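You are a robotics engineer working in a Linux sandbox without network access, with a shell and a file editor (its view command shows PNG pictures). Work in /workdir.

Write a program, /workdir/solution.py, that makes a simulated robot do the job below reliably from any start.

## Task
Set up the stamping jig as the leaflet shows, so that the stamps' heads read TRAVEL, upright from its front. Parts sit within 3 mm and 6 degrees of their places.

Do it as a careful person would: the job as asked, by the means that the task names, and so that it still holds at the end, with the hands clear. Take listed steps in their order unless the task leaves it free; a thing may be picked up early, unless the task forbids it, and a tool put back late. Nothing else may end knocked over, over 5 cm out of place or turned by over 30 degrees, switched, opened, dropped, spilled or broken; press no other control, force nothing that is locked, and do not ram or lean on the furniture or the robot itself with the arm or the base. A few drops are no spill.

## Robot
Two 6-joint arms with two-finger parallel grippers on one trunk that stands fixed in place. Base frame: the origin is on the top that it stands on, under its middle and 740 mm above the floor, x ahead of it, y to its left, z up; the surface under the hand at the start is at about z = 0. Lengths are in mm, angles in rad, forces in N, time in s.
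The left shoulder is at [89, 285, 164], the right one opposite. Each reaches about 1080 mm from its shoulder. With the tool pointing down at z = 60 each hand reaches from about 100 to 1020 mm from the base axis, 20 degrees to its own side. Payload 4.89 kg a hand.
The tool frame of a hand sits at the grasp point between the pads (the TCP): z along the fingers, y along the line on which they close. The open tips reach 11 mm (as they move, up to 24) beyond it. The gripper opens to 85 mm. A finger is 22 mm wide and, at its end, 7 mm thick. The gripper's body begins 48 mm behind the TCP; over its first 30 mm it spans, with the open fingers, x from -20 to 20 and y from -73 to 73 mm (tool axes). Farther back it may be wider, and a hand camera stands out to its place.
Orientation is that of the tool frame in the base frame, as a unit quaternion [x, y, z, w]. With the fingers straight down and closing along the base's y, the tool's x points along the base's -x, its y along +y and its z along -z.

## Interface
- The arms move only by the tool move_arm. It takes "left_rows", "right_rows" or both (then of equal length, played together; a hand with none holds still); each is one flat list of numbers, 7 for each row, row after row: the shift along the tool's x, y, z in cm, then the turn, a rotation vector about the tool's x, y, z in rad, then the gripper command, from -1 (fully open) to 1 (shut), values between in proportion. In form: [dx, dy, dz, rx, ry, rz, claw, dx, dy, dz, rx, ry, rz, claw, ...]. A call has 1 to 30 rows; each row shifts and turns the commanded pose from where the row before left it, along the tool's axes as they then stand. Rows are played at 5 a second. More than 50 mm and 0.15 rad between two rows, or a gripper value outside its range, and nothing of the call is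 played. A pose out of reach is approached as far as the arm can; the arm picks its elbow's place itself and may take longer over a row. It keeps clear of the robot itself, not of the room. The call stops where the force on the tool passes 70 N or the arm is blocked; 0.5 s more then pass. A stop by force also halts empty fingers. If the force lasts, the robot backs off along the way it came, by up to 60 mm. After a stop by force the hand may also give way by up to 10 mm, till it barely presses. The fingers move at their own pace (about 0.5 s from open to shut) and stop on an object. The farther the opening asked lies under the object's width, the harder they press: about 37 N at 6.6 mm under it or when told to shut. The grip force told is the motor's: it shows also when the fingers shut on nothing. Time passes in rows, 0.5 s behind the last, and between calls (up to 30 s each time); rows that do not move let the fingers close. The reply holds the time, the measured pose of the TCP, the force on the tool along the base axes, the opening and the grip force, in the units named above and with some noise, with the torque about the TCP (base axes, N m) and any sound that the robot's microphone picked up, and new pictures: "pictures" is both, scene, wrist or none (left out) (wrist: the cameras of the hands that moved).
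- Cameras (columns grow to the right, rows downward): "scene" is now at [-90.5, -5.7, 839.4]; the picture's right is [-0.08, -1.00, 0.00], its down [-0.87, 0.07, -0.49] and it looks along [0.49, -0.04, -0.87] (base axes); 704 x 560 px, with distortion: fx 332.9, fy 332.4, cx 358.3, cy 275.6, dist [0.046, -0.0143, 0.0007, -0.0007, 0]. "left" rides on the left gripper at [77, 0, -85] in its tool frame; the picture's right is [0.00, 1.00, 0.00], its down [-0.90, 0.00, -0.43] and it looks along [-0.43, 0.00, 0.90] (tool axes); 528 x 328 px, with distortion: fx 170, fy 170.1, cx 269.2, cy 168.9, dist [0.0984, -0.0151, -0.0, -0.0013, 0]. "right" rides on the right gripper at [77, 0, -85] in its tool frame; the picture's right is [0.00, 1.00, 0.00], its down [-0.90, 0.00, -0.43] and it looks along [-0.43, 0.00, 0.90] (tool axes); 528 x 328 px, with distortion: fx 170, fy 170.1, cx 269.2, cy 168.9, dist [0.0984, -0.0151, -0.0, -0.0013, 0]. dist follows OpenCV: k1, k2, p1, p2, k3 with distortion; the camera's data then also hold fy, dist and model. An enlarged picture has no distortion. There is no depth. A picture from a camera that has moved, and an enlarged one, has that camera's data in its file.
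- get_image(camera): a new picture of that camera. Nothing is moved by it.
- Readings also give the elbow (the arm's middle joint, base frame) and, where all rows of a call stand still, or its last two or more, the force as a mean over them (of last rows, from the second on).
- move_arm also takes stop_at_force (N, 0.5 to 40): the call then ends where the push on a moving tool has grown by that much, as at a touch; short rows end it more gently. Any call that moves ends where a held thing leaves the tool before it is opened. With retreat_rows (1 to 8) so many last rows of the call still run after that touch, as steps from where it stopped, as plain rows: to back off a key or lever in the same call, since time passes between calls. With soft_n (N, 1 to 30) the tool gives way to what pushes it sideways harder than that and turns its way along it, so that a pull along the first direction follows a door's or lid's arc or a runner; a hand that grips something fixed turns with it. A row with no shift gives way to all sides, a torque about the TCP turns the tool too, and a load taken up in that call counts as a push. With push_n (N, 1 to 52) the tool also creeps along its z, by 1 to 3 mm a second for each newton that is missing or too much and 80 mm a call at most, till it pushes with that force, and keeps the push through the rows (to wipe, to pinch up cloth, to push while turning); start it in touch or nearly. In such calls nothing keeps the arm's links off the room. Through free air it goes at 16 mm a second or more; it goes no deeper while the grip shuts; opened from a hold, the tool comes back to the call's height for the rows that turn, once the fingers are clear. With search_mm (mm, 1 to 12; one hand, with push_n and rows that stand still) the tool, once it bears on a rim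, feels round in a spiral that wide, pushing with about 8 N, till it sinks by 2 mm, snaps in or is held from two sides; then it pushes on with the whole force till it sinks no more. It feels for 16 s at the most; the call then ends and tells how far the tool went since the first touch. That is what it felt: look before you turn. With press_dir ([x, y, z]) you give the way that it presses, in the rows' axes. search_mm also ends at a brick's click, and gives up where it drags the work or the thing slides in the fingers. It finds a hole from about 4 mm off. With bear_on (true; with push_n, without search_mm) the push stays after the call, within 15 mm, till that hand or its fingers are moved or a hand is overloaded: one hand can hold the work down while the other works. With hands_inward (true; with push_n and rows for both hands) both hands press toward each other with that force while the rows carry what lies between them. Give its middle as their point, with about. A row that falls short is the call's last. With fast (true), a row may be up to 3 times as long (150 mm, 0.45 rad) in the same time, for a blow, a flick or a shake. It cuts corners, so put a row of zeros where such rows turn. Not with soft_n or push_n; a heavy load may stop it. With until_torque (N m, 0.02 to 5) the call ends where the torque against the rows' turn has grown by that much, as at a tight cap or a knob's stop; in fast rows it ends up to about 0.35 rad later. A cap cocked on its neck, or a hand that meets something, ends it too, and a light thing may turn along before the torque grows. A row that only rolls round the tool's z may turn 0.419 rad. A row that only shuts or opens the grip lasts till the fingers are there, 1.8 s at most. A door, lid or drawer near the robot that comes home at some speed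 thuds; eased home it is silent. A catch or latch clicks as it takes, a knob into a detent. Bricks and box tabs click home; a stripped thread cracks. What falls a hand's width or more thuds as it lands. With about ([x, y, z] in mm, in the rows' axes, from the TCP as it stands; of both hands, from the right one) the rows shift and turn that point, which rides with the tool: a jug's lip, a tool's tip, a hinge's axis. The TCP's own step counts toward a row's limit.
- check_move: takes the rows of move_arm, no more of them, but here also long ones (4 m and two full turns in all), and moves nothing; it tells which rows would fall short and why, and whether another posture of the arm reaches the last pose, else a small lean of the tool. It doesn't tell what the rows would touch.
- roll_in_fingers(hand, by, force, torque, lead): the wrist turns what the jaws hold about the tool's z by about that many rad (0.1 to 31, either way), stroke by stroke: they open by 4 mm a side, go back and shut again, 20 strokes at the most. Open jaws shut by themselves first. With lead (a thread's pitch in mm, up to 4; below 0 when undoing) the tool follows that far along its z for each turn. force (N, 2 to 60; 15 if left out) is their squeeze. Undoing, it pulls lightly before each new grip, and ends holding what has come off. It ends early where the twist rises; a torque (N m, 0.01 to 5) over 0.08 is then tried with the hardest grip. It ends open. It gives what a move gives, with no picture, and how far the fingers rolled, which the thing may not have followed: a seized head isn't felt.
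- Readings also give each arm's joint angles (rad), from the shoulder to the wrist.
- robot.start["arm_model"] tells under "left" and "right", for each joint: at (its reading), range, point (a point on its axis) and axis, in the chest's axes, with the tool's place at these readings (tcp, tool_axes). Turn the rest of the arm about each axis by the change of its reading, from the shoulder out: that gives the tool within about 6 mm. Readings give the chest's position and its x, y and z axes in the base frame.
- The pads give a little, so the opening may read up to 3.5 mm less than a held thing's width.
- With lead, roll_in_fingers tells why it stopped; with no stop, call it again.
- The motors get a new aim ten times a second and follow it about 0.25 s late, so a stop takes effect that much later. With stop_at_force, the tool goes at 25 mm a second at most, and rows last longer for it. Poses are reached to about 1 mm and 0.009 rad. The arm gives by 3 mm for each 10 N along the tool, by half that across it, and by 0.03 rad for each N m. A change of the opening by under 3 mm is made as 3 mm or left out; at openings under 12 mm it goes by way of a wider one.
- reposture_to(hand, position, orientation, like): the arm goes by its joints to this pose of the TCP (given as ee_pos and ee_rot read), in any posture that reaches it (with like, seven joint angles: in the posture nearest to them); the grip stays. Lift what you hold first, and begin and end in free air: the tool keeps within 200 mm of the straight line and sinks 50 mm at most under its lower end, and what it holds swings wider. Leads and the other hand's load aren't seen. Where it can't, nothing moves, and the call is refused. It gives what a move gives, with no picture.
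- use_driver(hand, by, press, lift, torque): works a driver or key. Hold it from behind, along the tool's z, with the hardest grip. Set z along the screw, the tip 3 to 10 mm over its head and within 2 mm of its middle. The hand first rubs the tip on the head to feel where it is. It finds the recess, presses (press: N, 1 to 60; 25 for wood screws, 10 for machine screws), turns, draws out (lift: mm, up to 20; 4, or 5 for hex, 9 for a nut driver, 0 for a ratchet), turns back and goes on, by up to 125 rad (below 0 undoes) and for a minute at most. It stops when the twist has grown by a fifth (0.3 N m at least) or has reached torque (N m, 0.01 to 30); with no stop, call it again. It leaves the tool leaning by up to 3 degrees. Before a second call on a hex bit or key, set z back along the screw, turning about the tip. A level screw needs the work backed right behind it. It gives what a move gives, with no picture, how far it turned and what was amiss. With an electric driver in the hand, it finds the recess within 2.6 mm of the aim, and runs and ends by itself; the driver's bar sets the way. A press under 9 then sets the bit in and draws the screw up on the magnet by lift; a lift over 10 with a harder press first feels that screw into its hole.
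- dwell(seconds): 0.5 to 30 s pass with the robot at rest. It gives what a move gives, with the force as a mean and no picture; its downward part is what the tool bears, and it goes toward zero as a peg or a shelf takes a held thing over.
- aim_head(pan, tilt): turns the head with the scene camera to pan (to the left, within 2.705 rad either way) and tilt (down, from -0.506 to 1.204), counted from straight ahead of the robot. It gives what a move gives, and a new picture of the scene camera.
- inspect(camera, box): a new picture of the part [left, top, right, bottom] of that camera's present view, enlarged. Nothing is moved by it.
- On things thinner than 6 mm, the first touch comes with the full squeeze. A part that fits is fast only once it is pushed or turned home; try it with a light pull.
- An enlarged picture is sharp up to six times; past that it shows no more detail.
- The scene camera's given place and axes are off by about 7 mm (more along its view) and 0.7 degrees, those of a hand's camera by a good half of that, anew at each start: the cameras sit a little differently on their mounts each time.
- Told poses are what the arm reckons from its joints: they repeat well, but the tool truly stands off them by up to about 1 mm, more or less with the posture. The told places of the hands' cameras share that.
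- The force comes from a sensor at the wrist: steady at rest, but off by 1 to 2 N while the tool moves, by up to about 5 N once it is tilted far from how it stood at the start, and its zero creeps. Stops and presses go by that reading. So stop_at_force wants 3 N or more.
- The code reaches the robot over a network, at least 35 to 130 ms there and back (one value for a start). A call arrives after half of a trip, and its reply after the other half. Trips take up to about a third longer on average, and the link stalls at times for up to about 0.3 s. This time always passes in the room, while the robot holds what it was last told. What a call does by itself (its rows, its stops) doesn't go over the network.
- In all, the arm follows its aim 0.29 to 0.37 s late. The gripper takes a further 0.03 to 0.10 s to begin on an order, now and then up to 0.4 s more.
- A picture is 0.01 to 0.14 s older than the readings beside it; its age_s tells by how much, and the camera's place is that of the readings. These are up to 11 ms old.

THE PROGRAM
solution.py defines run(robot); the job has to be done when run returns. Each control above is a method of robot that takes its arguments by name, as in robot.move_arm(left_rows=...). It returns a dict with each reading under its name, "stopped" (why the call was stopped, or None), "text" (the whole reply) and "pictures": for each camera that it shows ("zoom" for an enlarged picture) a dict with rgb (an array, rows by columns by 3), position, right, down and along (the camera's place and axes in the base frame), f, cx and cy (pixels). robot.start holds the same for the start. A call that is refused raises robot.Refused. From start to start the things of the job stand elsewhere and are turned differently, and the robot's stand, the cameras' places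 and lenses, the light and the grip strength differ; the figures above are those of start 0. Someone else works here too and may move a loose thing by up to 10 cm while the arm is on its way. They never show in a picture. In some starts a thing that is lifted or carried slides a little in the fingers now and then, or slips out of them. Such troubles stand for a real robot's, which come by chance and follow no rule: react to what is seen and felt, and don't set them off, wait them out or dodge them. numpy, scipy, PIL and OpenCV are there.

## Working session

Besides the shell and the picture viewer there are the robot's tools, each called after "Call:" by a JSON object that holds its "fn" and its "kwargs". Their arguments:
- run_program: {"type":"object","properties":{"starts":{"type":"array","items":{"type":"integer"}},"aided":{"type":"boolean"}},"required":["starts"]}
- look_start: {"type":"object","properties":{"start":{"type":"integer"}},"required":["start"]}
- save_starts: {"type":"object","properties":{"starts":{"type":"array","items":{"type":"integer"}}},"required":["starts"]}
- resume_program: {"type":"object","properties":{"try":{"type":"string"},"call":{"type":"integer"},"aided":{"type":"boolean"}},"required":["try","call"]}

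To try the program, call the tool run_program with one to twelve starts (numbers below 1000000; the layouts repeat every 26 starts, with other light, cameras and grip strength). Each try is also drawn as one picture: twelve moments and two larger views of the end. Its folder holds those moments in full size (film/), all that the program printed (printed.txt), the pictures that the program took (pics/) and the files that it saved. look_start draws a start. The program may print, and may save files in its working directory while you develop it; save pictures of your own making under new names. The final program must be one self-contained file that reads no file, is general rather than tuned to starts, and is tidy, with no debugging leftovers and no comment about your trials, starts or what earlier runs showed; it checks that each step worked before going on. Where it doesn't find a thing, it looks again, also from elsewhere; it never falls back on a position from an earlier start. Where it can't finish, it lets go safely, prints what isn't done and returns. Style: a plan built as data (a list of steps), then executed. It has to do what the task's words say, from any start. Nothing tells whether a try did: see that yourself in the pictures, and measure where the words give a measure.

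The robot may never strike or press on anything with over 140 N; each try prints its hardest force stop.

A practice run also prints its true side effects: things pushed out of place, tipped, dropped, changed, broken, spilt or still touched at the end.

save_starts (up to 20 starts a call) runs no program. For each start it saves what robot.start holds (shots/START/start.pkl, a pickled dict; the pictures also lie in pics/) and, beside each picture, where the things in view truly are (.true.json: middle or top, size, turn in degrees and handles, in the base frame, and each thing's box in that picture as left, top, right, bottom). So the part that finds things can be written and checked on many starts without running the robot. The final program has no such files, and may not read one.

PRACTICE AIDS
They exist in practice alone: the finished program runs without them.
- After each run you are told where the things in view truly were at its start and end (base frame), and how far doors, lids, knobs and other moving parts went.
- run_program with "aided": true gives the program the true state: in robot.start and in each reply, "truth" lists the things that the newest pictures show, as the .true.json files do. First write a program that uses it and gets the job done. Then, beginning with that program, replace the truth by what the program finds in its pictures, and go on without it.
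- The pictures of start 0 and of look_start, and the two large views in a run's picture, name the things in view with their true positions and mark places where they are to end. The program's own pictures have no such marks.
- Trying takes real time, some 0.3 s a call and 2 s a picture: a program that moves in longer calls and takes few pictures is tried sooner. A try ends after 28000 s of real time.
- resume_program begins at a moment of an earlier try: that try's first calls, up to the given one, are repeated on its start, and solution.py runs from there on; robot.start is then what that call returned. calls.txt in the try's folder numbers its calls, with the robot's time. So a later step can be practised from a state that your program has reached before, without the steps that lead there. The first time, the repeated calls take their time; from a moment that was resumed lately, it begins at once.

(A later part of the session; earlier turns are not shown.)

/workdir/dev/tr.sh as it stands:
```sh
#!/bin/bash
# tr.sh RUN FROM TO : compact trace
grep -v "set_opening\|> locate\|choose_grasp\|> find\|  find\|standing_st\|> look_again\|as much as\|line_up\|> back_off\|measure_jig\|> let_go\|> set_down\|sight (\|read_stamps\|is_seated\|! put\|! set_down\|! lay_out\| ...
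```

```bash
cd /workdir && dev/tr.sh 027_start20 150 520 150 | grep -v "refine\|settle_on" | head -90; grep -c . runs/027_start20/trace.txt; grep -h "held thing left" -l runs/*start20/printed.txt; ls -d runs/*start20
```

```text
 150.6 > install (stamp T)
 157.2 > pick (stamp T, stamp12.0[339.4 193.6 4.0 | -90.0 0.0 -0.0](), )
 174.3 sink (30.24, 4.00, 6) -> False [339.0 189.5 77.4 | 90.1 0.2 -0.1] F=[ 0.2 -0.4 -0.2]
 177.2 > put (stamp T)
 177.2 EXP drop at 17 of 21
 182.4 SOUND heard: thud
 184.9 EXP truth [('letter t stamp', [249.0, -58.0, 6.0], -24.0, 90)]
 198.8 look_again -> stamp12.0[248.8 -57.8 -0.6 | -114.5 -1.6 -0.3](v47, v51) 
 198.8 > pick (stamp T, stamp12.0[248.8 -57.8 -0.6 | -114.5 -1.6 -0.3](v47, v51), )
 212.9 look_again -> stamp12.0[248.8 -57.7 -0.5 | -114.0 -0.1 -0.2](v47, v51, v52) 
 218.1 sink (20.71, 2.00, 6) -> False [249.0 -57.3 24.5 | 66.1 0.0 0.2] F=[ 0.4 -0.2 0.2]
 221.0 > lay_out (stamp T)
 232.0 measure_grip () -> None [0.3 1.3 -25.3 | 179.8 1.5 0.1]
 237.2 sink (18, 1.50, 4) -> True [131.0 160.7 25.5 | 90.0 1.5 0.3] F=[0.3 0. 0.9]
 252.9 look_again -> stamp12.0[129.9 160.0 -0.9 | -90.0 1.1 -0.2](v60, v64) 
 252.9 > pick (stamp T, stamp12.0[129.9 160.0 -0.9 | -90.0 1.1 -0.2](v60, v64), )
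 269.0 look_again -> stamp12.0[129.8 159.8 -0.5 | -90.4 -0.1 0.1](v60, v64, v65) 
 279.1 sink (27.44, 2.00, 6) -> False [129.9 130.1 26.0 | -90.6 45.0 -0.0] F=[1.2 0.5 0.7]
 282.0 > stand_up (stamp T)
 283.5 STOPPED 4 : the held thing left the tool; [131.0, 130.0, 136.0] [1.4, 0.9, -0.4] 0.0
 299.3 look_again -> stamp12.0[135.2 150.0 -0.5 | -95.0 -1.2 -0.4](v72, v76) 
 299.3 > pick (stamp T, stamp12.0[135.2 150.0 -0.5 | -95.0 -1.2 -0.4](v72, v76), )
 315.2 look_again -> stamp12.0[135.0 150.5 0.5 | -94.9 0.7 0.4](v72, v76, v77) 
 320.4 sink (20.52, 2.00, 6) -> False [135.0 150.2 26.5 | 85.3 -0.2 -0.2] F=[ 0.5 -0.5 0.5]
 323.2 ! pick the stamp slipped out of the fingers
 324.8 STOPPED 1 : the held thing left the tool; [133.8, 149.0, 55.5] [-0.5, 0.5, -0.2] 0.0
 324.8 ! back_off  ( 1 : the held thing left the tool)
 324.8 ! install  ( 1 : the held thing left the tool)
 324.8 > install (stamp R)
 324.8 > pick (stamp R, stamp12.0[339.8 269.7 4.0 | 179.9 -0.0 0.0](), )
 339.2 sink (30.24, 4.00, 6) -> False [335.2 269.8 76.8 | -0.5 -0.1 0.0] F=[0.3 0.2 0. ]
 342.1 > put (stamp R)
 342.1 EXP drop at 8 of 15
 345.4 SOUND heard: thud
 347.8 EXP truth [('letter r stamp', [263.0, 153.0, 6.0], -97.0, 90)]
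 362.2 look_again -> stamp12.0[262.5 153.5 0.5 | 172.4 0.5 0.6](v85, v89) 
 362.2 > pick (stamp R, stamp12.0[262.5 153.5 0.5 | 172.4 0.5 0.6](v85, v89), )
 388.1 look_again -> stamp12.0[135.0 151.6 -2.5 | -53.8 3.1 -4.4](v95, v99) 
 388.1 > pick (stamp R, stamp12.0[135.0 151.6 -2.5 | -53.8 3.1 -4.4](v95, v99), )
 401.6 look_again -> stamp12.0[135.2 151.0 -0.7 | -54.1 2.7 -4.6](v95, v99, v100) 
 408.9 sink (19.74, 2.00, 6) -> True [145.1 141.5 25.8 | -54.0 2.6 -4.6] F=[-0.7 0.3 0.8]
 411.9 STOPPED 4 : the held thing left the tool; [145.9, 141.2, 55.6] [-0.7, -0.6, -0.6] 0.0
 411.9 ! pick  ( 4 : the held thing left the tool)
 429.1 look_again -> stamp12.0[111.5 137.9 -3.8 | -73.7 5.2 0.1](v108, v112) 
 429.1 > pick (stamp R, stamp12.0[111.5 137.9 -3.8 | -73.7 5.2 0.1](v108, v112), )
 441.7 look_again -> stamp12.0[111.4 137.8 -3.2 | -73.9 4.4 0.2](v108, v112, v113) 
 450.9 sink (19.74, 2.00, 6) -> True [114.8 123.9 25.0 | -73.9 4.5 -0.0] F=[-0.3 -0.2 0.5]
 453.9 > lay_out (stamp R)
 465.0 measure_grip () -> None [-11.5 1.4 -31.1 | -0.3 -3.7 -0.1]
 471.0 sink (18, 1.50, 4) -> True [128.7 146.8 28.9 | -89.5 4.0 0.3] F=[-0.4 0.6 0.8]
 487.6 look_again -> stamp12.0[130.1 159.6 -0.5 | -90.1 -1.0 -0.7](v123, v127) 
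 487.6 > pick (stamp R, stamp12.0[130.1 159.6 -0.5 | -90.1 -1.0 -0.7](v123, v127), )
 499.9 ! pick the stamp R is no longer where it was seen
 517.6 look_again -> stamp12.0[34.7 179.4 -2.2 | -81.0 -2.4 -5.0](v135, v139) 
 517.6 > pick (stamp R, stamp12.0[34.7 179.4 -2.2 | -81.0 -2.4 -5.0](v135, v139), )
1594
runs/027_start20/printed.txt
runs/026_start20
runs/027_start20
```

```bash
cd /workdir && awk '$1>=215 && $1<=326' runs/027_start20/trace.txt | grep -v "refine\|settle_on\|sight\|standing" | cut -c1-170; sed -n 100,142p dev/p1_geometry.py
```

```text
 215.2     line_up () -> None [-0.2 -0.3  1.  -0.8 -3.  -0.8]
 218.1     sink (20.71, 2.00, 6) -> False [249.0 -57.3 24.5 | 66.1 0.0 0.2] F=[ 0.4 -0.2  0.2]
 219.5     set_opening (0) -> None 12.0
 221.0   > lay_out (stamp T)
 221.0     > set_down (stamp T, <filter object at 0x7f5bb0b17190>)
 232.0       measure_grip () -> None [0.3 1.3 -25.3 | 179.8 1.5 0.1]
 234.9       line_up () -> None [ 0.3 -0.2  0.3 -0.6 -1.8  2.6]
 237.2         STOPPED stopped in row 9 (right hand): the force on the tool changed by as much as was asked; the commanded pose now lies on the row's line, as far along a
 237.2       sink (18, 1.50, 4) -> True [131.0 160.7 25.5 | 90.0 1.5 0.3] F=[0.3 0.  0.9]
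 237.2       > let_go (stamp T, 10)
 238.6         set_opening (22.00) -> None 21.9
 242.8         set_opening (56.00) -> None 56.1
 242.8   > find (stamp T)
 242.8     > find_stray (stamp T)
 245.5       read_stamps (v62, 90, 70) -> {F:[279.5 192.9 4.0 | -91.1 -0.0 -0.0], A:[280.0 231.2 4.0 | -0.5 0.0 -0.0]} 
 252.9       > look_again (stamp12.0[129.9 160.0 -0.6 | -89.9 1.2 -0.2](v60))
 252.9       look_again  -> stamp12.0[129.9 160.0 -0.9 | -90.0 1.1 -0.2](v60, v64) 
 252.9     find_stray  -> stamp12.0[129.9 160.0 -0.9 | -90.0 1.1 -0.2](v60, v64) 
 252.9   find  -> stamp12.0[129.9 160.0 -0.9 | -90.0 1.1 -0.2](v60, v64) 
 252.9   > pick (stamp T, stamp12.0[129.9 160.0 -0.9 | -90.0 1.1 -0.2](v60, v64), )
 262.2     set_opening (23.04) -> None 23.1
 269.0     > look_again (stamp12.0[129.9 160.0 -0.9 | -90.0 1.1 -0.2](v60, v64))
 269.0     look_again  -> stamp12.0[129.8 159.8 -0.5 | -90.4 -0.1 0.1](v60, v64, v65) 
 275.5     line_up () -> None [-0.3  0.6  0.6 -0.4 -0.3  3.2]
 279.1     sink (27.44, 2.00, 6) -> False [129.9 130.1 26.0 | -90.6 45.0 -0.0] F=[1.2 0.5 0.7]
 280.4     set_opening (0) -> None 12.0
 282.0   > stand_up (stamp T)
 282.0     > set_down (stamp T, <generator object Job.stand_up.<locals>.<genexpr> at 0x7f5baecab030>)
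 283.5       STOPPED stopped in row 4 (right hand): the held thing left the tool; the commanded pose is now the measured one [131.0, 130.0, 136.0] [1.4, 0.9, -0.4] 0.0
 283.5     ! set_down the right hand did not get there (stopped in row 4 (right hand): the held thing left the tool)
 283.5   ! stand_up the right hand did not get there (stopped in row 4 (right hand): the held thing left the tool)
 283.5   > back_off (stamp T)
 287.5     set_opening (56.00) -> None 56.4
 287.5   > find (stamp T)
 287.5     > find_stray (stamp T)
 291.1       read_stamps (v74, 90, 70) -> {A:[279.5 230.9 4.0 | 1.1 0.0 0.0], F:[279.1 193.0 4.0 | -89.3 0.0 -0.0], K:[279.8 268.8 4.0 | -88.5 -0.0 -0.0]} 
 299.3       > look_again (stamp12.0[135.2 150.1 -0.5 | -95.1 -1.0 -0.2](v72))
 299.3       look_again  -> stamp12.0[135.2 150.0 -0.5 | -95.0 -1.2 -0.4](v72, v76) 
 299.3     find_stray  -> stamp12.0[135.2 150.0 -0.5 | -95.0 -1.2 -0.4](v72, v76) 
 299.3   find  -> stamp12.0[135.2 150.0 -0.5 | -95.0 -1.2 -0.4](v72, v76) 
 299.3   > choose_grasp (stamp T, stamp12.0[135.2 150.0 -0.5 | -95.0 -1.2 -0.4](v72, v76))
 299.3   choose_grasp  ->  
 299.3   > pick (stamp T, stamp12.0[135.2 150.0 -0.5 | -95.0 -1.2 -0.4](v72, v76), )
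 308.3     set_opening (23.08) -> None 23.7
 315.2     > look_again (stamp12.0[135.2 150.0 -0.5 | -95.0 -1.2 -0.4](v72, v76))
 315.2     look_again  -> stamp12.0[135.0 150.5 0.5 | -94.9 0.7 0.4](v72, v76, v77) 
 317.4     line_up () -> None [ 0.   0.5  0.4 -3.   3.1 -2.4]
 320.4     sink (20.52, 2.00, 6) -> False [135.0 150.2 26.5 | 85.3 -0.2 -0.2] F=[ 0.5 -0.5  0.5]
 321.7     set_opening (0) -> None 12.0
 323.2   ! pick the stamp slipped out of the fingers
 323.2   > back_off (stamp T)
 324.8     STOPPED stopped in row 1 (right hand): the held thing left the tool; the commanded pose is now the measured one [133.8, 149.0, 55.5] [-0.5, 0.5, -0.2] 0.0
 324.8   ! back_off the right hand did not get there (stopped in row 1 (right hand): the held thing left the tool)
 324.8 ! install the right hand did not get there (stopped in row 1 (right hand): the held thing left the tool)
 324.8 > install (stamp R)
 324.8   > find (stamp R)
 324.8   find  -> stamp12.0[339.8 269.7 4.0 | 179.9 -0.0 0.0]() 
 324.8   > choose_grasp (stamp R, stamp12.0[339.8 269.7 4.0 | 179.9 -0.0 0.0]())
 324.8   choose_grasp  ->  
 324.8   > pick (stamp R, stamp12.0[339.8 269.7 4.0 | 179.9 -0.0 0.0](), )

    def circle(self, diameter, z, x, count=16):
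        angles = np.arange(count) * 2 * math.pi / count
        c, s, zero = np.cos(angles), np.sin(angles), np.zeros(count)
        return self.add(np.c_[c, s, zero] * diameter / 2 + (x, 0, z), np.c_[-s, c, zero])

    def solid(self, length, width, bottom, top, x=0.0):
        self.solids.append(np.array([[x - length / 2, -width / 2, bottom], [x + length / 2, width / 2, top]]))
        return self

    def join(self, other, where):
        """Adds another shape at a pose that is square to the axes."""
        self.solids += [np.sort(carry(where, solid), axis=0) for solid in other.solids]
        return self.add(carry(where, other.points), other.tangents @ where[:3, :3].T)


def hidden(points, eye, solids):
    """Which points lie behind one of the boxes, seen from the eye."""
    ray = eye - points
    ray = np.where(np.abs(ray) < 1e-6, 1e-6, ray)
    result = np.zeros(len(points), bool)
    for low, high in solids:
        a, b = (low + 0.15 - points) / ray, (high - 0.15 - points) / ray
        enter, leave = np.minimum(a, b).max(1), np.maximum(a, b).min(1)
        result |= (enter < leave) & (leave > 0) & (enter < 1)
    return result


def tip_reach(opening):
    """How far the finger tips stand beyond the TCP at this opening."""
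    return float(np.interp(opening, [0, 20, 40, 60, 85], [24.3, 23.9, 22.0, 18.6, 11.0]))


def gripper_solids(opening):
    """Boxes round the fingers and the gripper's body, in the tool frame."""
    inner, tip = opening / 2 - 0.6, tip_reach(opening)
    fingers = [((-13, inner, tip - 40), (13, inner + 10, tip + 2)),
               ((-15, inner + 5, tip - 42), (15, inner + 24, tip - 16)),
               ((-22, min(inner + 1, 12), -60), (22, 78, tip - 38))]
    solids = [np.array([(-40, -45, -140), (22, 45, -46)], float)]
    for box in np.array(fingers, float):
        solids += [box, np.sort(box * (1, -1, 1), axis=0)]
    return solids
```

```bash
cd /workdir; cat dev/rec.py
```

```text
import pickle as _pk, functools as _ft, traceback as _tb
LOG=[];STACK=[];NOW=[0];TRACE=[]
def _fm(m):
    r=Rotation.from_matrix(m[:3,:3]);e=r.as_euler('ZYX',degrees=True)
    return '[%.1f %.1f %.1f | %.1f %.1f %.1f]'%(*m[:3,3],*e)
def _f(v):
    if isinstance(v,np.ndarray) and v.shape==(4,4): return _fm(v)
    if isinstance(v,Fit): return 'Fit%s s=%.2f n=%d'%(_fm(v.pose),v.score,v.count)
    if isinstance(v,Sighting): return v.kind.name+str(v.kind.size[1])+_fm(v.pose)+_f(v.views)
    if callable(v): return ''
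    if isinstance(v,(Part,Kind)): return v.name
    if isinstance(v,View): return 'v%d'%v.n
    if isinstance(v,(list,tuple)): return '('+', '.join(_f(x) for x in v)+')'
    if isinstance(v,dict): return '{'+', '.join(k+':'+_f(x) for k,x in v.items())+'}'
    if isinstance(v,(float,np.floating)): return '%.2f'%v
    if isinstance(v,(Job,Hand,Shape)): return ''
    return str(v)
def say(*a): TRACE.append('%6.1f '%NOW[0]+'  '*len(STACK)+' '.join(str(x) for x in a))
_vi=View.__init__
def _init(self,picture,hand):
    _vi(self,picture,hand)
    self.n=len(LOG)
    LOG.append(dict(label='/'.join(STACK),picture=picture,tool=hand.tool.copy(),opening=hand.opening,side=hand.side,mount=hand.mount,mount_error=hand.mount_error.copy()))
View.__init__=_init
_rd=Hand.read
def _read(self,reply):
    NOW[0]=reply['time_s']
    if reply.get('stopped'): say('STOPPED',reply['stopped'],reply[self.side+'_ee_pos'],reply[self.side+'_contact_force'],reply[self.side+'_grip_width'])
    for l in reply.get('text','').split('\n'):
        if 'sound' in l or 'heard' in l: say('SOUND',l)
    return _rd(self,reply)
Hand.read=_read
def _wrap(fn,name,pre=False,post=None,quiet=()):
    @_ft.wraps(fn)
    def w(*a,**k):
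        q=STACK and STACK[-1] in quiet
        if pre: say('>',name,_f(a[1:]))
        STACK.append(name)
        try: r=fn(*a,**k)
        except Exception as e:
            STACK.pop()
            if pre: say('!',name,e)
            raise
        STACK.pop()
        if not q and (r is not None or post or not pre): say(name,'' if pre or name=='learn_mount' else _f([x for x in a if isinstance(x,(View,list,Kind,float,int)) and not (isinstance(x,list) and (not x or isinstance(x[0],tuple)))]),'->',_f(r),post(a) if post else '')
        return r
    return w
for _n in ('study_jig','locate','find_stamp','pick','put','measure_jig','find_jig_again','is_seated','install','back_off','check_word','choose_grasp','let_go','stand_up','find_stray','find','look_again','set_down','top_side','tip_upright','lay_out','lay_aside','standing_stray'):
    if hasattr(Job,_n): setattr(Job,_n,_wrap(getattr(Job,_n),_n,True))
Job.measure_grip=_wrap(Job.measure_grip,'measure_grip',False,lambda a:_f(DOWN@a[0].grip))
Hand.sink=_wrap(Hand.sink,'sink',False,lambda a:_f(a[0].tool@DOWN)+' F='+str(a[0].force))
Hand.line_up=_wrap(Hand.line_up,'line_up',False,lambda a:str((gap(a[0].tool,a[1])*[1,1,1,1e3,1e3,1e3]).round(1)))
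Hand.set_opening=_wrap(Hand.set_opening,'set_opening',False,lambda a:str(a[0].opening))
refine=_wrap(refine,'refine',quiet=('settle_on','read_stamps','standing_stamp'))
settle_on=_wrap(settle_on,'settle_on');bevel_width=_wrap(bevel_width,'bevel_width');standing_stamp=_wrap(standing_stamp,'standing_stamp');sight=_wrap(sight,'sight');read_stamps=_wrap(read_stamps,'read_stamps')
Job.front_side=staticmethod(_wrap(Job.front_side,'front_side',False,lambda a:_f([[r for r in (redness(v,a[1],s) for v in a[0]) if r is not None] for s in (-1,1)])))
learn_mount=_wrap(learn_mount,'learn_mount',False,lambda a:str(difference(np.eye(4),a[0].mount_error).round(4)))
_run=run
def run(robot):
    try: _run(robot)
    except Exception: print(_tb.format_exc()[-700:])
    finally:
        open('trace.txt','w').write('\n'.join(TRACE)+'\n')
        for d in LOG: d['picture']=dict(d['picture'],rgb=cv2.imencode('.jpg',d['picture']['rgb'],[1,97,cv2.IMWRITE_JPEG_SAMPLING_FACTOR,cv2.IMWRITE_JPEG_SAMPLING_FACTOR_444])[1])
        _pk.dump(LOG,open('views.pkl','wb'))
```

```bash
cd /workdir && grep -n "> pick\|set_opening (0)\|held thing\|! pick\|EXP drop\|measure_grip" runs/027_start20/trace.txt | sed 's/stopped in row//; s/the commanded pose is now the measured one//; s/(right hand)//; s/  */ /g; s/the right hand did not get there//' | cut -d: -f2- | cut -c1-100 | awk '$1>520' | head -120; awk '{print}' runs/027_start20/calls.txt | grep -n " 27[5-9]\.\| 28[0-3]\.\| 32[0-4]\." | cut -c1-120 | head -20
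```

```text
 543.2 set_opening (0) -> None 12.0
 556.7 measure_grip () -> None [23.2 0.9 -35.9 | 179.6 2.0 0.1]
 558.0 STOPPED 3 : the held thing left the tool; [129.8, 140.8, 50.2] [0.0, 0.0, 0.3] 0.0
 558.0 ! set_down  ( 3 : the held thing left the tool)
 558.0 ! lay_out  ( 3 : the held thing left the tool)
 574.8 > pick (stamp R, stamp12.0[128.4 162.0 -0.5 | -90.5 -0.2 -0.4](v150, v154), )
 595.2 set_opening (0) -> None 12.0
 598.8 STOPPED 6 : the held thing left the tool; [136.7, 129.5, 154.9] [-0.4, 0.8, -0.4] 0.0
 598.8 ! set_down  ( 6 : the held thing left the tool)
 598.8 ! lay_out  ( 6 : the held thing left the tool)
 612.7 > pick (stamp R, stamp12.0[100.5 143.5 -1.5 | -127.1 2.6 5.3](v161, v165), )
 634.3 set_opening (0) -> None 12.0
 646.8 measure_grip () -> None [12.8 1.2 -27.4 | 179.8 1.1 0.2]
 669.9 > pick (stamp R, stamp12.0[131.1 160.1 -1.6 | -89.9 1.3 -0.3](v174, v178), )
 697.3 set_opening (0) -> None 12.0
 702.4 STOPPED 15 : the held thing left the tool; [177.6, 45.6, 243.7] [-0.7, 0.5, -0.5] 0.0
 702.4 ! set_down  ( 15 : the held thing left the tool)
 702.4 ! stand_up  ( 15 : the held thing left the tool)
 716.3 > pick (stamp R, stamp12.0[135.5 41.8 -0.3 | -86.9 -1.7 -0.2](v185, v189), )
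 739.8 set_opening (0) -> None 12.0
 752.8 measure_grip () -> None [-11.7 1.3 -28.9 | -0.2 -1.8 0.0]
 775.9 > pick (stamp R, stamp12.0[130.5 161.0 -0.2 | -90.3 -1.0 -0.7](v198, v202), )
 801.6 set_opening (0) -> None 12.0
 815.3 measure_grip () -> None [-0.5 1.1 -39.5 | 0.6 -45.0 -0.5]
 857.6 > pick (stamp R, stamp12.0[262.0 153.7 -0.1 | 172.6 -0.2 -1.0](v228, v232), )
 868.7 ! pick  ( 25 : the force on the tool changed by as much as was asked)
 886.6 > pick (stamp R, stamp12.0[262.9 153.8 -0.8 | 172.5 1.7 -0.9](v241, v245), )
 897.9 ! pick  ( 25 : the force on the tool changed by as much as was asked)
 930.5 > pick (stamp R, stamp12.0[262.5 152.9 -2.5 | 173.0 0.7 -0.7](v267, v271), )
 949.1 ! pick the fingers did not get down round the stamp R
 966.9 > pick (stamp R, stamp12.0[262.3 153.6 0.5 | 172.4 0.8 0.4](v281, v285), )
 977.7 ! pick  ( 25 : the force on the tool changed by as much as was asked)
1010.4 > pick (stamp R, stamp12.0[262.3 153.6 -0.9 | 172.5 0.4 -1.2](v307, v311), )
1021.6 ! pick  ( 25 : the force on the tool changed by as much as was asked)
1026.9 > pick (stamp A, stamp12.0[279.2 232.4 4.0 | -0.6 0.0 0.0](), )
1044.5 set_opening (0) -> None 12.0
1046.1 EXP drop at 21 of 23
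1054.4 set_opening (0) -> None 0.0
1068.4 > pick (stamp A, stamp12.0[275.7 -41.6 -0.8 | -133.9 0.2 4.7](v318, v323), )
1089.7 set_opening (0) -> None 12.0
1113.8 measure_grip () -> None [2.4 1.0 -15.3 | 180.0 -3.8 0.1]
1127.9 measure_grip () -> None [3.2 1.0 -9.0 | -179.9 11.6 0.1]
1146.9 STOPPED 9 : the held thing left the tool; [187.0, 27.4, 254.1] [-0.5, 0.7, -0.6] 0.0
1146.9 ! set_down  ( 9 : the held thing left the tool)
1146.9 ! lay_aside  ( 9 : the held thing left the tool)
1160.9 > pick (stamp A, stamp12.0[121.9 92.0 -0.3 | -174.9 0.2 -0.2](v336, v340), )
1180.3 set_opening (0) -> None 12.0
1192.7 measure_grip () -> None [0.5 1.3 -27.3 | 179.8 0.2 0.2]
1215.1 > pick (stamp A, stamp12.0[130.8 159.6 -1.7 | -90.1 1.1 -0.3](v350, v354), )
1240.5 set_opening (0) -> None 12.0
1254.1 measure_grip () -> None [-2.4 1.2 -39.1 | 0.3 -44.5 -0.4]
1278.0 > pick (stamp A, stamp12.0[130.5 155.5 -1.3 | 179.2 -0.2 0.1](v359, v362), )
1295.7 set_opening (0) -> None 12.0
1302.0 measure_grip () -> None [4.2 1.2 -74.0 | 179.8 -0.3 -0.9]
1322.6 > pick (stamp V, stamp12.0[339.3 231.7 4.0 | -90.6 -0.0 -0.0](), )
1341.1 set_opening (0) -> None 12.0
1342.6 EXP drop at 21 of 21
1351.1 set_opening (0) -> None 0.0
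1362.7 > pick (stamp V, stamp12.0[252.7 25.3 0.2 | 141.6 -0.1 0.0](v370, v374), )
1379.8 set_opening (0) -> None 12.0
1384.8 measure_grip () -> None [3.1 1.0 -73.7 | 179.8 -0.8 -0.1]
1405.8 > pick (stamp E, stamp12.0[279.9 308.6 4.0 | -90.8 -0.0 -0.0](), )
1426.5 set_opening (0) -> None 12.0
1428.0 EXP drop at 15 of 22
1435.2 set_opening (0) -> None 0.0
1447.4 > pick (stamp E, stamp12.0[252.2 128.6 16.5 | -176.0 -0.3 0.2](v383, v386), )
1461.9 set_opening (0) -> None 12.0
1467.7 measure_grip () -> None [4.1 1.2 -75.0 | 179.7 -0.2 -1.0]
1486.3 > pick (stamp L, stamp12.0[340.0 307.8 4.0 | -90.5 -0.0 -0.0](), )
1505.0 set_opening (0) -> None 12.0
1506.5 EXP drop at 19 of 21
1514.4 set_opening (0) -> None 0.0
1528.9 > pick (stamp L, stamp12.0[67.0 46.4 -1.4 | 146.1 -0.2 -1.7](v398, v402), )
1551.3 set_opening (0) -> None 12.0
1562.8 measure_grip () -> None [-23.0 1.0 -28.5 | -179.7 3.0 0.1]
1587.6 > pick (stamp L, stamp12.0[130.5 160.7 0.2 | 134.3 0.8 -5.8](v412, v416), )
1613.1 set_opening (0) -> None 12.0
1617.3 STOPPED 10 : the held thing left the tool; [129.6, 136.4, 199.0] [-0.9, 0.1, 0.6] 0.0
1617.3 ! set_down  ( 10 : the held thing left the tool)
1617.3 ! stand_up  ( 10 : the held thing left the tool)
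1635.0 > pick (stamp L, stamp12.0[176.5 62.4 0.3 | 141.0 -1.6 0.1](v426, v430), )
1660.0 set_opening (0) -> None 12.0
1672.0 measure_grip () -> None [27.5 0.7 -31.2 | -179.7 -0.3 0.0]
1696.3 > pick (stamp L, stamp12.0[177.7 122.9 -0.6 | 18.8 -0.7 0.0](v439, v443), )
1718.2 set_opening (0) -> None 12.0
1730.6 measure_grip () -> None [2.5 1.2 -28.8 | -0.4 -1.6 -0.1]
1752.6 > pick (stamp L, stamp12.0[129.9 -140.7 -0.9 | 90.5 -1.3 0.4](v452, v457), )
1772.1 set_opening (0) -> None 12.0
1777.2 STOPPED 15 : the held thing left the tool; [173.9, -41.8, 241.8] [-1.2, 0.0, 0.5] 0.0
1777.2 ! set_down  ( 15 : the held thing left the tool)
1777.2 ! stand_up  ( 15 : the held thing left the tool)
1792.2 > pick (stamp L, stamp12.0[176.8 -141.0 -0.0 | 12.9 0.2 -0.3](v464, v469), )
1810.9 set_opening (0) -> None 12.0
1823.4 measure_grip () -> None [1.1 1.2 -27.4 | -0.4 -1.4 -0.1]
1845.4 > pick (stamp L, stamp12.0[130.4 -139.7 0.3 | 90.1 -0.3 0.5](v478, v483), )
1866.6 set_opening (0) -> None 12.0
1879.9 measure_grip () -> None [-0.9 1.0 -39.2 | 0.4 -44.9 -0.5]
1909.1 > pick (stamp L, stamp12.0[129.7 156.8 -1.2 | -90.9 -1.0 0.3](v493, v496), )
1933.0 set_opening (0) -> None 12.0
1946.0 measure_grip () -> None [5.3 1.3 -31.3 | 179.8 -2.0 0.2]
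1973.4 > pick (stamp L, stamp12.0[130.1 155.0 -0.6 | -89.7 1.3 -0.4](v507, v511), )
1996.8 set_opening (0) -> None 12.0
2010.4 measure_grip () -> None [-2.6 1.2 -38.5 | 0.3 -44.6 -0.4]
2030.9 > pick (stamp L, stamp12.0[129.7 155.1 -0.5 | -1.5 -0.2 0.3](v516, v519), )
2058.4 set_opening (0) -> None 12.0
2066.9 measure_grip () -> None [-4.2 1.1 -75.1 | -0.4 -0.3 -0.1]
232:232 275.5 s dwell
233:233 279.1 s move_arm
234:234 280.4 s move_arm
235:235 282.0 s move_arm
236:236 282.1 s check_move
237:237 283.5 s move_arm
268:268 320.4 s move_arm
269:269 321.7 s move_arm
270:270 323.2 s move_arm
271:271 324.4 s dwell
272:272 324.8 s move_arm
```

```bash
cd /workdir && grep "measure_grip" runs/027_start24/trace.txt | awk '{print $1,$6,$7,$8,$10,$11}' | tr '\n' ';'; cat > solution.py <<'EOF'
import numpy as np
def stamp(robot):
    t=robot.get_image(camera='right').get('truth',[])
    return [(x['centre'],x.get('tilt')) for x in t if 'letter t' in x['name']]
def rows(*r): return [float(v) for x in r for v in x]
def run(robot):
    print(robot.start['right_ee_pos'],robot.start['right_grip_width'])
    for name,claw,dz in [('shut',1,0),('w10',1-20/85,0),('w8',1-16/85,0),('shut deep',1,0.2),('w10 deep',1-20/85,0.2)]:
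        op=1-46/85
        r=robot.move_arm(right_rows=rows([0,0,dz,0,0,0,op],[0,0,0,0,0,0,op]))
        r=robot.move_arm(right_rows=rows([0,0,0,0,0,0,claw],[0,0,0,0,0,0,claw]))
        print(name,r['right_ee_pos'],r['right_grip_width'],r['right_gripper_force'],r['right_contact_force'],stamp(robot))
        r=robot.move_arm(right_rows=rows(*[[0,0,-0.4,0,0,0,claw]]*3))
        for k in range(4):
            r=robot.dwell(seconds=3)
            print('  ',r['right_ee_pos'],r['right_grip_width'],r['right_gripper_force'],stamp(robot))
        r=robot.move_arm(right_rows=rows([0,0,0,0,0,0,op],[0,0,0,0,0,0,op]))
        r=robot.move_arm(right_rows=rows(*[[0,0,(1.2-dz)/3,0,0,0,op]]*3))
EOF
```

```text
79.3 [-0.2 -0.5 -20.6 0.1 0.2;128.3 [0.5 -0.6 -27.4 0.0 0.2;221.2 [13.5 -0.3 -26.2 180.0 1.8;338.3 [-11.4 -0.4 -26.8 -0.1 -1.1;391.3 [-1.8 -0.4 -38.7 -0.1 -45.4;433.6 [-3.7 -0.4 -74.8 0.1 0.0;512.9 [-3.9 -0.7 -73.3 0.2 0.0;611.6 [-1.1 -0.4 -25.9 180.0 -0.3;676.7 [-1.5 -0.4 -38.2 -0.1 -45.2;728.3 [-4.6 -0.7 -74.6 0.2 0.5;850.5 [-23.0 -0.5 -28.3 0.1 -1.6;904.7 [-0.6 -0.5 -40.0 -0.1 -45.0;954.9 [-5.2 -0.6 -73.8 0.1 0.6;1034.0 [-4.7 -0.7 -73.5 0.1 0.2;1148.4 [-0.4 -0.5 -27.2 179.9 0.4;1255.9 [-0.9 -0.5 -28.2 -180.0 0.6;1319.9 [-1.3 -0.6 -38.8 -0.1 -44.6;1363.4 [-4.6 -0.8 -74.7 0.2 0.0;
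```

Call:
{"fn": "resume_program", "kwargs": {"try": "027_start20", "call": 268, "aided": true}}

```text
start 20: the program ran to its end; ended at 431 s after 70 calls; force stops 0; side effects: none; picture: runs/028_start20/film.png
truly, at the start (base frame, mm): stamping jig middle [291.0, 60.0, 31.0], turned 142.0 degrees; long brass tag middle [284.0, -199.0, 20.0], turned -84.0 degrees; stamp guide middle [358.0, -192.0, 20.0], turned -84.0 degrees; letter e stamp middle [280.0, 307.0, 39.0], turned -90.0 degrees; letter a stamp middle [280.0, 231.0, 39.0], turned 0.0 degrees; letter l stamp middle [340.0, 307.0, 39.0], turned -90.0 degrees; letter r stamp middle [340.0, 269.0, 39.0], turned -180.0 degrees; letter v stamp middle [340.0, 231.0, 39.0], turned -90.0 degrees; letter t stamp middle [340.0, 193.0, 39.0], turned -90.0 degrees; copper wire spool middle [625.0, 625.0, 24.0], turned 90.0 degrees; stamping jig leaflet middle [541.0, 85.0, 133.0], turned -83.0 degrees; brass wire spool middle [610.0, 710.0, 24.0], turned 90.0 degrees; jig parts board middle [322.0, -196.0, 10.0], turned -84.0 degrees; letter k stamp middle [280.0, 269.0, 39.0], turned -90.0 degrees; stamp rack middle [310.0, 250.0, 14.0], turned -90.0 degrees
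truly, at the end (base frame, mm): stamping jig middle [291.0, 60.0, 31.0], turned 142.0 degrees; long brass tag middle [291.0, 60.0, 26.0], turned -38.0 degrees; stamp guide middle [291.0, 60.0, 44.0], turned -38.0 degrees; letter e stamp middle [280.0, 307.0, 39.0], turned -90.0 degrees; letter a stamp middle [279.0, 231.0, 39.0], turned 0.0 degrees; letter l stamp middle [340.0, 307.0, 39.0], turned -90.0 degrees; letter r stamp middle [339.0, 269.0, 39.0], turned 180.0 degrees; letter v stamp middle [339.0, 231.0, 39.0], turned -90.0 degrees; letter t stamp middle [135.0, 152.0, 6.0], turned -89.0 degrees; letter f stamp middle [279.0, 193.0, 39.0], turned -90.0 degrees; letter k stamp middle [279.0, 269.0, 39.0], turned -90.0 degrees; stamp rack middle [309.0, 250.0, 14.0], turned -90.0 degrees; jig parts board middle [322.0, -196.0, 10.0], turned -84.0 degrees; stamping jig leaflet middle [541.0, 85.0, 133.0], turned -83.0 degrees; duster middle [268.0, 549.0, 23.0], its own corners [[304.0, 573.0, 1.0], [247.0, 632.0, 1.0], [290.0, 638.0, 28.0], [219.0, 469.0, 1.0]], 18% lying open
[134.0, 149.4, 25.9] 23.7
shut [133.9, 149.3, 25.9] 12.0 33.6 [0.2, -0.7, 0.0] [([134.0, 150.0, 6.0], 90)]
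   [134.1, 149.2, 37.6] 12.0 34.0 [([134.0, 150.0, 18.0], 90)]
   [134.1, 149.1, 37.6] 12.0 33.2 [([134.0, 150.0, 18.0], 90)]
   [134.1, 149.1, 37.6] 12.0 33.6 [([134.0, 150.0, 18.0], 90)]
   [134.1, 149.1, 37.6] 12.0 34.0 [([134.0, 150.0, 18.0], 90)]
w10 [133.9, 149.1, 25.9] 12.0 20.1 [0.6, -0.7, -0.3] [([134.0, 150.0, 6.0], 90)]
   [133.9, 148.9, 37.4] 12.0 19.6 [([134.0, 149.0, 18.0], 90)]
   [133.9, 148.9, 37.4] 12.0 19.8 [([134.0, 149.0, 18.0], 90)]
   [133.8, 148.9, 37.4] 12.0 19.5 [([134.0, 149.0, 18.0], 90)]
   [133.8, 148.9, 37.4] 12.0 19.8 [([134.0, 149.0, 18.0], 90)]
w8 [134.0, 148.8, 25.1] 12.0 20.5 [0.3, 0.0, -0.2] [([134.0, 150.0, 6.0], 90)]
   [133.9, 148.5, 38.0] 12.0 20.3 [([134.0, 149.0, 19.0], 90)]
   [133.9, 148.5, 38.0] 12.0 19.7 [([134.0, 149.0, 19.0], 90)]
   [133.9, 148.5, 38.0] 12.0 19.9 [([134.0, 149.0, 19.0], 90)]
   [133.9, 148.5, 38.0] 12.0 19.7 [([134.0, 149.0, 19.0], 90)]
shut deep [133.6, 148.8, 24.3] 12.0 33.7 [-1.1, 0.4, 2.9] [([134.0, 151.0, 6.0], 90)]
   [134.2, 149.5, 35.7] 12.0 34.0 [([134.0, 152.0, 18.0], 90)]
   [134.2, 149.5, 35.7] 12.0 34.0 [([134.0, 152.0, 18.0], 90)]
   [134.2, 149.5, 35.7] 12.0 33.2 [([134.0, 152.0, 18.0], 90)]
   [134.2, 149.5, 35.7] 12.0 33.5 [([134.0, 152.0, 17.0], 90)]
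w10 deep [134.2, 148.8, 24.4] 12.0 20.1 [-0.4, 0.3, 0.0] [([135.0, 152.0, 6.0], 90)]
   [134.2, 148.9, 35.8] 12.0 19.9 [([134.0, 152.0, 18.0], 90)]
   [134.2, 148.9, 35.8] 12.0 20.4 [([135.0, 152.0, 18.0], 90)]
   [134.2, 148.8, 35.8] 12.0 19.9 [([135.0, 152.0, 18.0], 90)]
   [134.2, 148.8, 35.8] 12.0 19.9 [([134.0, 152.0, 18.0], 90)]
```

```bash
cd /workdir && cat > solution.py <<'EOF'
import numpy as np
def stamp(robot):
    t=robot.get_image(camera='right').get('truth',[])
    return [(x['centre'],x['yaw'],x.get('tilt')) for x in t if 'letter t' in x['name']]
def rows(*r): return [float(v) for x in r for v in x]
def run(robot):
    op=1-46/85
    robot.move_arm(right_rows=rows([0,0,-2.5,0,0,0,op]))
    robot.move_arm(right_rows=rows(*[[0,0,0,0,0,np.pi/8,1]]*4,[0,0,0,0,0,0,1]))
    for n,sign in [(3,1),(6,-1),(10,1),(16,-1)]:
        r=robot.move_arm(right_rows=rows(*[[0,0,0.2,0,0,0,1]]*12),stop_at_force=3)
        print(n,'touch',r['right_ee_pos'],r['right_contact_force'],stamp(robot))
        r=robot.move_arm(right_rows=rows(*[[0,0,0,0,0,0,1]]*5,*[[sign*0.3,0,0,0,0,0,1]]*10),push_n=n)
        print('   dragged',r['right_ee_pos'],r['right_contact_force'],r['stopped'],stamp(robot))
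        r=robot.move_arm(right_rows=rows([0,0,-1,0,0,0,1]))
EOF
```

```text
(no output)
```

Call:
{"fn": "resume_program", "kwargs": {"try": "027_start20", "call": 268, "aided": true}}

```text
start 20: the program ran to its end; ended at 351 s after 22 calls; force stops 0; side effects: none; picture: runs/029_start20/film.png
truly, at the start (base frame, mm): stamping jig middle [291.0, 60.0, 31.0], turned 142.0 degrees; long brass tag middle [284.0, -199.0, 20.0], turned -84.0 degrees; stamp guide middle [358.0, -192.0, 20.0], turned -84.0 degrees; letter e stamp middle [280.0, 307.0, 39.0], turned -90.0 degrees; letter a stamp middle [280.0, 231.0, 39.0], turned 0.0 degrees; letter l stamp middle [340.0, 307.0, 39.0], turned -90.0 degrees; letter r stamp middle [340.0, 269.0, 39.0], turned -180.0 degrees; letter v stamp middle [340.0, 231.0, 39.0], turned -90.0 degrees; letter t stamp middle [340.0, 193.0, 39.0], turned -90.0 degrees; copper wire spool middle [625.0, 625.0, 24.0], turned 90.0 degrees; stamping jig leaflet middle [541.0, 85.0, 133.0], turned -83.0 degrees; brass wire spool middle [610.0, 710.0, 24.0], turned 90.0 degrees; jig parts board middle [322.0, -196.0, 10.0], turned -84.0 degrees; letter k stamp middle [280.0, 269.0, 39.0], turned -90.0 degrees; stamp rack middle [310.0, 250.0, 14.0], turned -90.0 degrees
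truly, at the end (base frame, mm): stamping jig middle [291.0, 60.0, 31.0], turned 142.0 degrees; long brass tag middle [291.0, 60.0, 26.0], turned -38.0 degrees; stamp guide middle [291.0, 60.0, 44.0], turned -38.0 degrees; letter e stamp middle [280.0, 307.0, 39.0], turned -90.0 degrees; letter a stamp middle [279.0, 231.0, 39.0], turned 0.0 degrees; letter l stamp middle [340.0, 307.0, 39.0], turned -90.0 degrees; letter r stamp middle [339.0, 269.0, 39.0], turned 180.0 degrees; letter v stamp middle [339.0, 231.0, 39.0], turned -90.0 degrees; letter t stamp middle [136.0, 153.0, 6.0], turned -94.0 degrees; letter f stamp middle [279.0, 193.0, 39.0], turned -90.0 degrees; letter k stamp middle [279.0, 269.0, 39.0], turned -90.0 degrees; stamp rack middle [309.0, 250.0, 14.0], turned -90.0 degrees; jig parts board middle [322.0, -196.0, 10.0], turned -84.0 degrees; stamping jig leaflet middle [541.0, 85.0, 133.0], turned -83.0 degrees; duster middle [268.0, 549.0, 23.0], its own corners [[304.0, 573.0, 1.0], [247.0, 632.0, 1.0], [290.0, 638.0, 28.0], [219.0, 469.0, 1.0]], 18% lying open
3 touch [133.8, 149.0, 35.7] [0.3, -0.4, 0.5] [([135.0, 150.0, 6.0], -7.0, 90)]
   dragged [104.6, 152.0, 35.7] [1.6, 0.4, 2.4] None [([106.0, 153.0, 6.0], -4.0, 90)]
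6 touch [104.4, 152.0, 35.8] [-0.1, -0.4, 0.0] [([106.0, 153.0, 6.0], -34.0, 90)]
   dragged [133.2, 149.7, 35.6] [-3.2, -0.4, 7.7] None [([135.0, 151.0, 6.0], 179.0, 90)]
10 touch [134.7, 148.8, 35.8] [0.1, 0.4, 0.1] [([135.0, 151.0, 6.0], 96.0, 90)]
   dragged [106.0, 152.8, 35.8] [3.9, 0.5, 8.7] None [([107.0, 154.0, 6.0], -4.0, 90)]
16 touch [104.7, 151.6, 35.7] [0.0, -0.1, -0.3] [([107.0, 154.0, 6.0], -94.0, 90)]
   dragged [132.9, 151.1, 35.5] [-6.6, 0.8, 16.3] None [([135.0, 154.0, 6.0], 176.0, 90)]
```

```bash
cd /workdir && awk '$1>=1068 && $1<=1147' runs/027_start20/trace.txt | grep -v "settle_on\|sight\|standing\|set_opening\|> look_again\|choose" | sed 's/stopped in row//; s/; the commanded pose.*//; s/(right hand)//; s/  */ /g; s/the right hand did not get there//' | cut -c1-130 | head -70; dev/tr.sh 027_start24 140 260 140 | grep -v "settle_on" | head -30
```

```text
1068.4 refine ((v318, v323)) -> Fit[275.7 -41.6 -0.8 | -133.9 0.2 4.7] s=0.81 n=276 
1068.4 refine ((v323)) -> Fit[275.7 -41.7 -0.8 | -134.0 0.2 4.7] s=0.89 n=118 
1068.4 look_again -> stamp12.0[275.7 -41.6 -0.8 | -133.9 0.2 4.7](v318, v323) 
1068.4 find_stray -> stamp12.0[275.7 -41.6 -0.8 | -133.9 0.2 4.7](v318, v323) 
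1068.4 find -> stamp12.0[275.7 -41.6 -0.8 | -133.9 0.2 4.7](v318, v323) 
1068.4 > pick (stamp A, stamp12.0[275.7 -41.6 -0.8 | -133.9 0.2 4.7](v318, v323), )
1083.3 refine ((v318, v323, v324)) -> Fit[275.9 -41.6 0.1 | -133.3 0.8 3.4] s=0.83 n=364 
1083.3 refine ((v324)) -> Fit[275.9 -41.6 0.1 | -133.3 0.8 3.4] s=0.96 n=112 
1083.3 look_again -> stamp12.0[275.9 -41.6 0.1 | -133.3 0.8 3.4](v318, v323, v324) 
1085.6 line_up () -> None [-0.4 0.1 0.4 -3.4 -0.8 -2.8]
1088.3 sink (19.74, 2.00, 6) -> False [276.0 -40.7 25.8 | 46.8 -0.9 -3.2] F=[-0.1 0.3 0.5]
1091.2 > lay_out (stamp A)
1091.2 > set_down (stamp A, <filter object at 0x7f5bacb164a0>)
1100.5 ! set_down  (out of reach)
1100.5 ! lay_out  (out of reach)
1100.5 > back_off (stamp A)
1103.8 > lay_aside (stamp A)
1103.8 > set_down (stamp A, <generator object Job.lay_aside.<locals>.<genexpr> at 0x7f5bacb0cd40>)
1113.8 refine ((v327)) -> Fit[131.6 160.3 34.2 | -179.8 -1.5 -0.3] s=0.34 n=87 
1113.8 refine ((v327)) -> Fit[134.0 161.5 45.3 | -179.7 -3.7 -0.1] s=0.65 n=85 
1113.8 refine ((v327)) -> Fit[133.8 161.5 45.7 | -179.7 -4.1 -0.1] s=0.65 n=85 
1113.8 refine ((v327)) -> Fit[139.6 161.0 30.7 | -179.8 7.6 -0.2] s=0.59 n=95 
1113.8 refine ((v327)) -> Fit[132.0 160.6 28.6 | -179.6 -9.8 -0.3] s=0.45 n=85 
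1113.8 refine ((v327)) -> Fit[140.2 161.0 29.9 | -179.8 8.4 -0.2] s=0.59 n=96 
1113.8 measure_grip () -> None [2.4 1.0 -15.3 | 180.0 -3.8 0.1]
1115.2 STOPPED 3 : the force on the tool changed by as much as was asked
1115.2 ! set_down  ( 3 : the force on the tool changed by as much as was asked)
1115.2 ! lay_aside  ( 3 : the force on the tool changed by as much as was asked)
1115.2 > back_off (stamp A)
1118.5 > lay_aside (stamp A)
1118.5 > set_down (stamp A, <generator object Job.lay_aside.<locals>.<genexpr> at 0x7f5bacb0ca00>)
1127.9 refine ((v329)) -> Fit[132.5 160.3 36.3 | 179.4 -0.2 -0.2] s=0.56 n=94 
1127.9 refine ((v329)) -> Fit[125.1 160.7 40.0 | 179.3 -3.2 -0.2] s=0.59 n=94 
1127.9 refine ((v329)) -> Fit[129.7 160.7 43.1 | 179.4 -5.7 -0.2] s=0.53 n=93 
1127.9 refine ((v329)) -> Fit[132.5 160.8 45.3 | 179.3 6.1 -0.3] s=0.72 n=74 
1127.9 refine ((v329)) -> Fit[123.8 160.6 45.9 | 179.5 -15.7 -0.2] s=0.73 n=91 
1127.9 refine ((v329)) -> Fit[132.7 160.7 43.0 | 179.6 15.7 -0.2] s=0.78 n=74 
1127.9 measure_grip () -> None [3.2 1.0 -9.0 | -179.9 11.6 0.1]
1129.3 STOPPED 2 : the force on the tool changed by as much as was asked
1129.3 ! set_down  ( 2 : the force on the tool changed by as much as was asked)
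1129.3 ! lay_aside  ( 2 : the force on the tool changed by as much as was asked)
1129.3 > back_off (stamp A)
1132.8 > lay_aside (stamp A)
1132.8 > set_down (stamp A, <generator object Job.lay_aside.<locals>.<genexpr> at 0x7f5bacb0ef60>)
1141.0 ! set_down  (out of reach)
1141.0 ! lay_aside  (out of reach)
1141.0 > back_off (stamp A)
1144.4 > lay_aside (stamp A)
1144.4 > set_down (stamp A, <generator object Job.lay_aside.<locals>.<genexpr> at 0x7f5bacb0e9b0>)
1146.9 STOPPED 9 : the held thing left the tool
1146.9 SOUND heard: thud, thud
1146.9 ! set_down  ( 9 : the held thing left the tool)
1146.9 ! lay_aside  ( 9 : the held thing left the tool)
1146.9 > back_off (stamp A)
 140.6 sink (21.56, 2.00, 9) -> False [251.3 144.0 64.1 | 60.3 0.0 0.1] F=[-0.4 0.5 -1.8]
 142.4 sink (10.66, 1.00, 6) -> True [251.1 144.1 61.8 | 60.3 0.2 0.0] F=[-0.3 0. -1.9]
 147.8 refine ((v37, v38)) -> Fit[252.0 144.2 33.8 | 60.6 -0.1 -0.0] s=0.93 n=303 
 147.8 > install (stamp T)
 152.1 > pick (stamp T, stamp12.0[290.5 291.9 4.0 | -89.9 -0.0 -0.0](), )
 162.4 refine ((v41)) -> Fit[290.3 292.1 3.8 | -90.0 0.1 -0.0] s=1.00 n=44 
 167.0 sink (30.24, 4.00, 6) -> False [291.0 287.3 78.0 | -89.8 -0.2 0.1] F=[ 0.2 -0.1 0.4]
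 169.9 > put (stamp T)
 169.9 EXP drop at 17 of 24
 174.9 SOUND heard: thud
 177.3 EXP truth [('letter t stamp', [162.0, 124.0, 6.0], -154.0, 90)]
 190.9 refine ((v47, v51)) -> Fit[163.1 123.7 0.1 | -154.0 -0.4 0.6] s=0.94 n=292 
 190.9 refine ((v51)) -> Fit[163.1 123.6 0.1 | -153.9 -0.4 0.6] s=0.89 n=146 
 190.9 look_again -> stamp12.0[163.1 123.7 0.1 | -154.0 -0.4 0.6](v47, v51) 
 190.9 > pick (stamp T, stamp12.0[163.1 123.7 0.1 | -154.0 -0.4 0.6](v47, v51), )
 202.8 refine ((v47, v51, v52)) -> Fit[163.2 123.6 -0.5 | -153.7 1.3 0.9] s=0.93 n=394 
 202.8 refine ((v52)) -> Fit[163.1 123.7 -0.5 | -153.5 1.3 0.9] s=0.97 n=112 
 202.8 look_again -> stamp12.0[163.2 123.6 -0.5 | -153.7 1.3 0.9](v47, v51, v52) 
 207.8 sink (19.96, 2.00, 6) -> False [152.2 117.5 25.0 | 26.3 -0.1 -0.1] F=[ 0.2 -0.2 0.8]
 210.7 > lay_out (stamp T)
 221.2 refine ((v54)) -> Fit[130.7 158.8 28.9 | -90.0 0.6 0.3] s=0.86 n=80 
 221.2 measure_grip () -> None [13.5 -0.3 -26.2 | 180.0 1.8 0.0]
 228.6 sink (18, 1.50, 4) -> True [130.0 147.3 25.9 | 90.0 1.6 -0.0] F=[ 0.2 -0.1 0.4]
 244.8 refine ((v61, v64)) -> Fit[130.4 158.3 0.6 | -90.4 0.1 0.9] s=0.92 n=292 
 244.8 refine ((v64)) -> Fit[130.4 158.3 0.6 | -90.3 0.1 0.9] s=0.90 n=146 
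 244.8 look_again -> stamp12.0[130.4 158.3 0.6 | -90.4 0.1 0.9](v61, v64) 
 244.8 > pick (stamp T, stamp12.0[130.4 158.3 0.6 | -90.4 0.1 0.9](v61, v64), )
```

```bash
cd /workdir && awk '$2>=1091 && $2<=1101' runs/027_start20/calls.txt | cut -c1-150; grep -h "out of reach" runs/02[3-7]*/printed.txt | sort | uniq -c; grep measure_grip runs/026_start20/trace.txt | awk '{print $6,$7,$8,$10,$11}' | tr '\n' ';'
```

```text
968 1091.2 s move_arm
969 1091.3 s check_move
970 1094.5 s move_arm
971 1095.6 s dwell
972 1095.8 s inspect
973 1095.9 s check_move
974 1096.0 s check_move
975 1096.2 s check_move
976 1100.5 s move_arm
      1 Stopped: the right hand did not get there (out of reach).
      1 Stopped: the stamp guide is out of reach.
      9 Trying again: the right hand did not get there (out of reach).
      7 Trying again: the stamp guide is out of reach.
[-0.2 1.5 -20.0 -0.2 -0.3;[0.5 1.4 -28.3 -0.1 -0.2;[3.4 1.1 -73.5 179.9 -0.8;[3.3 1.0 -73.7 179.9 -0.4;[-4.9 1.1 -73.4 -0.3 0.6;[3.3 1.3 -75.1 179.9 0.1;[4.2 1.1 -73.3 179.9 -0.2;[4.4 1.3 -74.1 179.8 -0.3;
```

```bash
cd /workdir && grep -l "did not get there (out of reach)" runs/02[3-7]*/printed.txt; cat > solution.py <<'EOF'
def run(robot):
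    print(robot.start['text'][:900])
    r=robot.dwell(seconds=1); print(r['right_ee_pos'],r['right_ee_rot'])
EOF
```

```text
runs/025_start2/printed.txt
runs/026_start13/printed.txt
runs/027_start20/printed.txt
```

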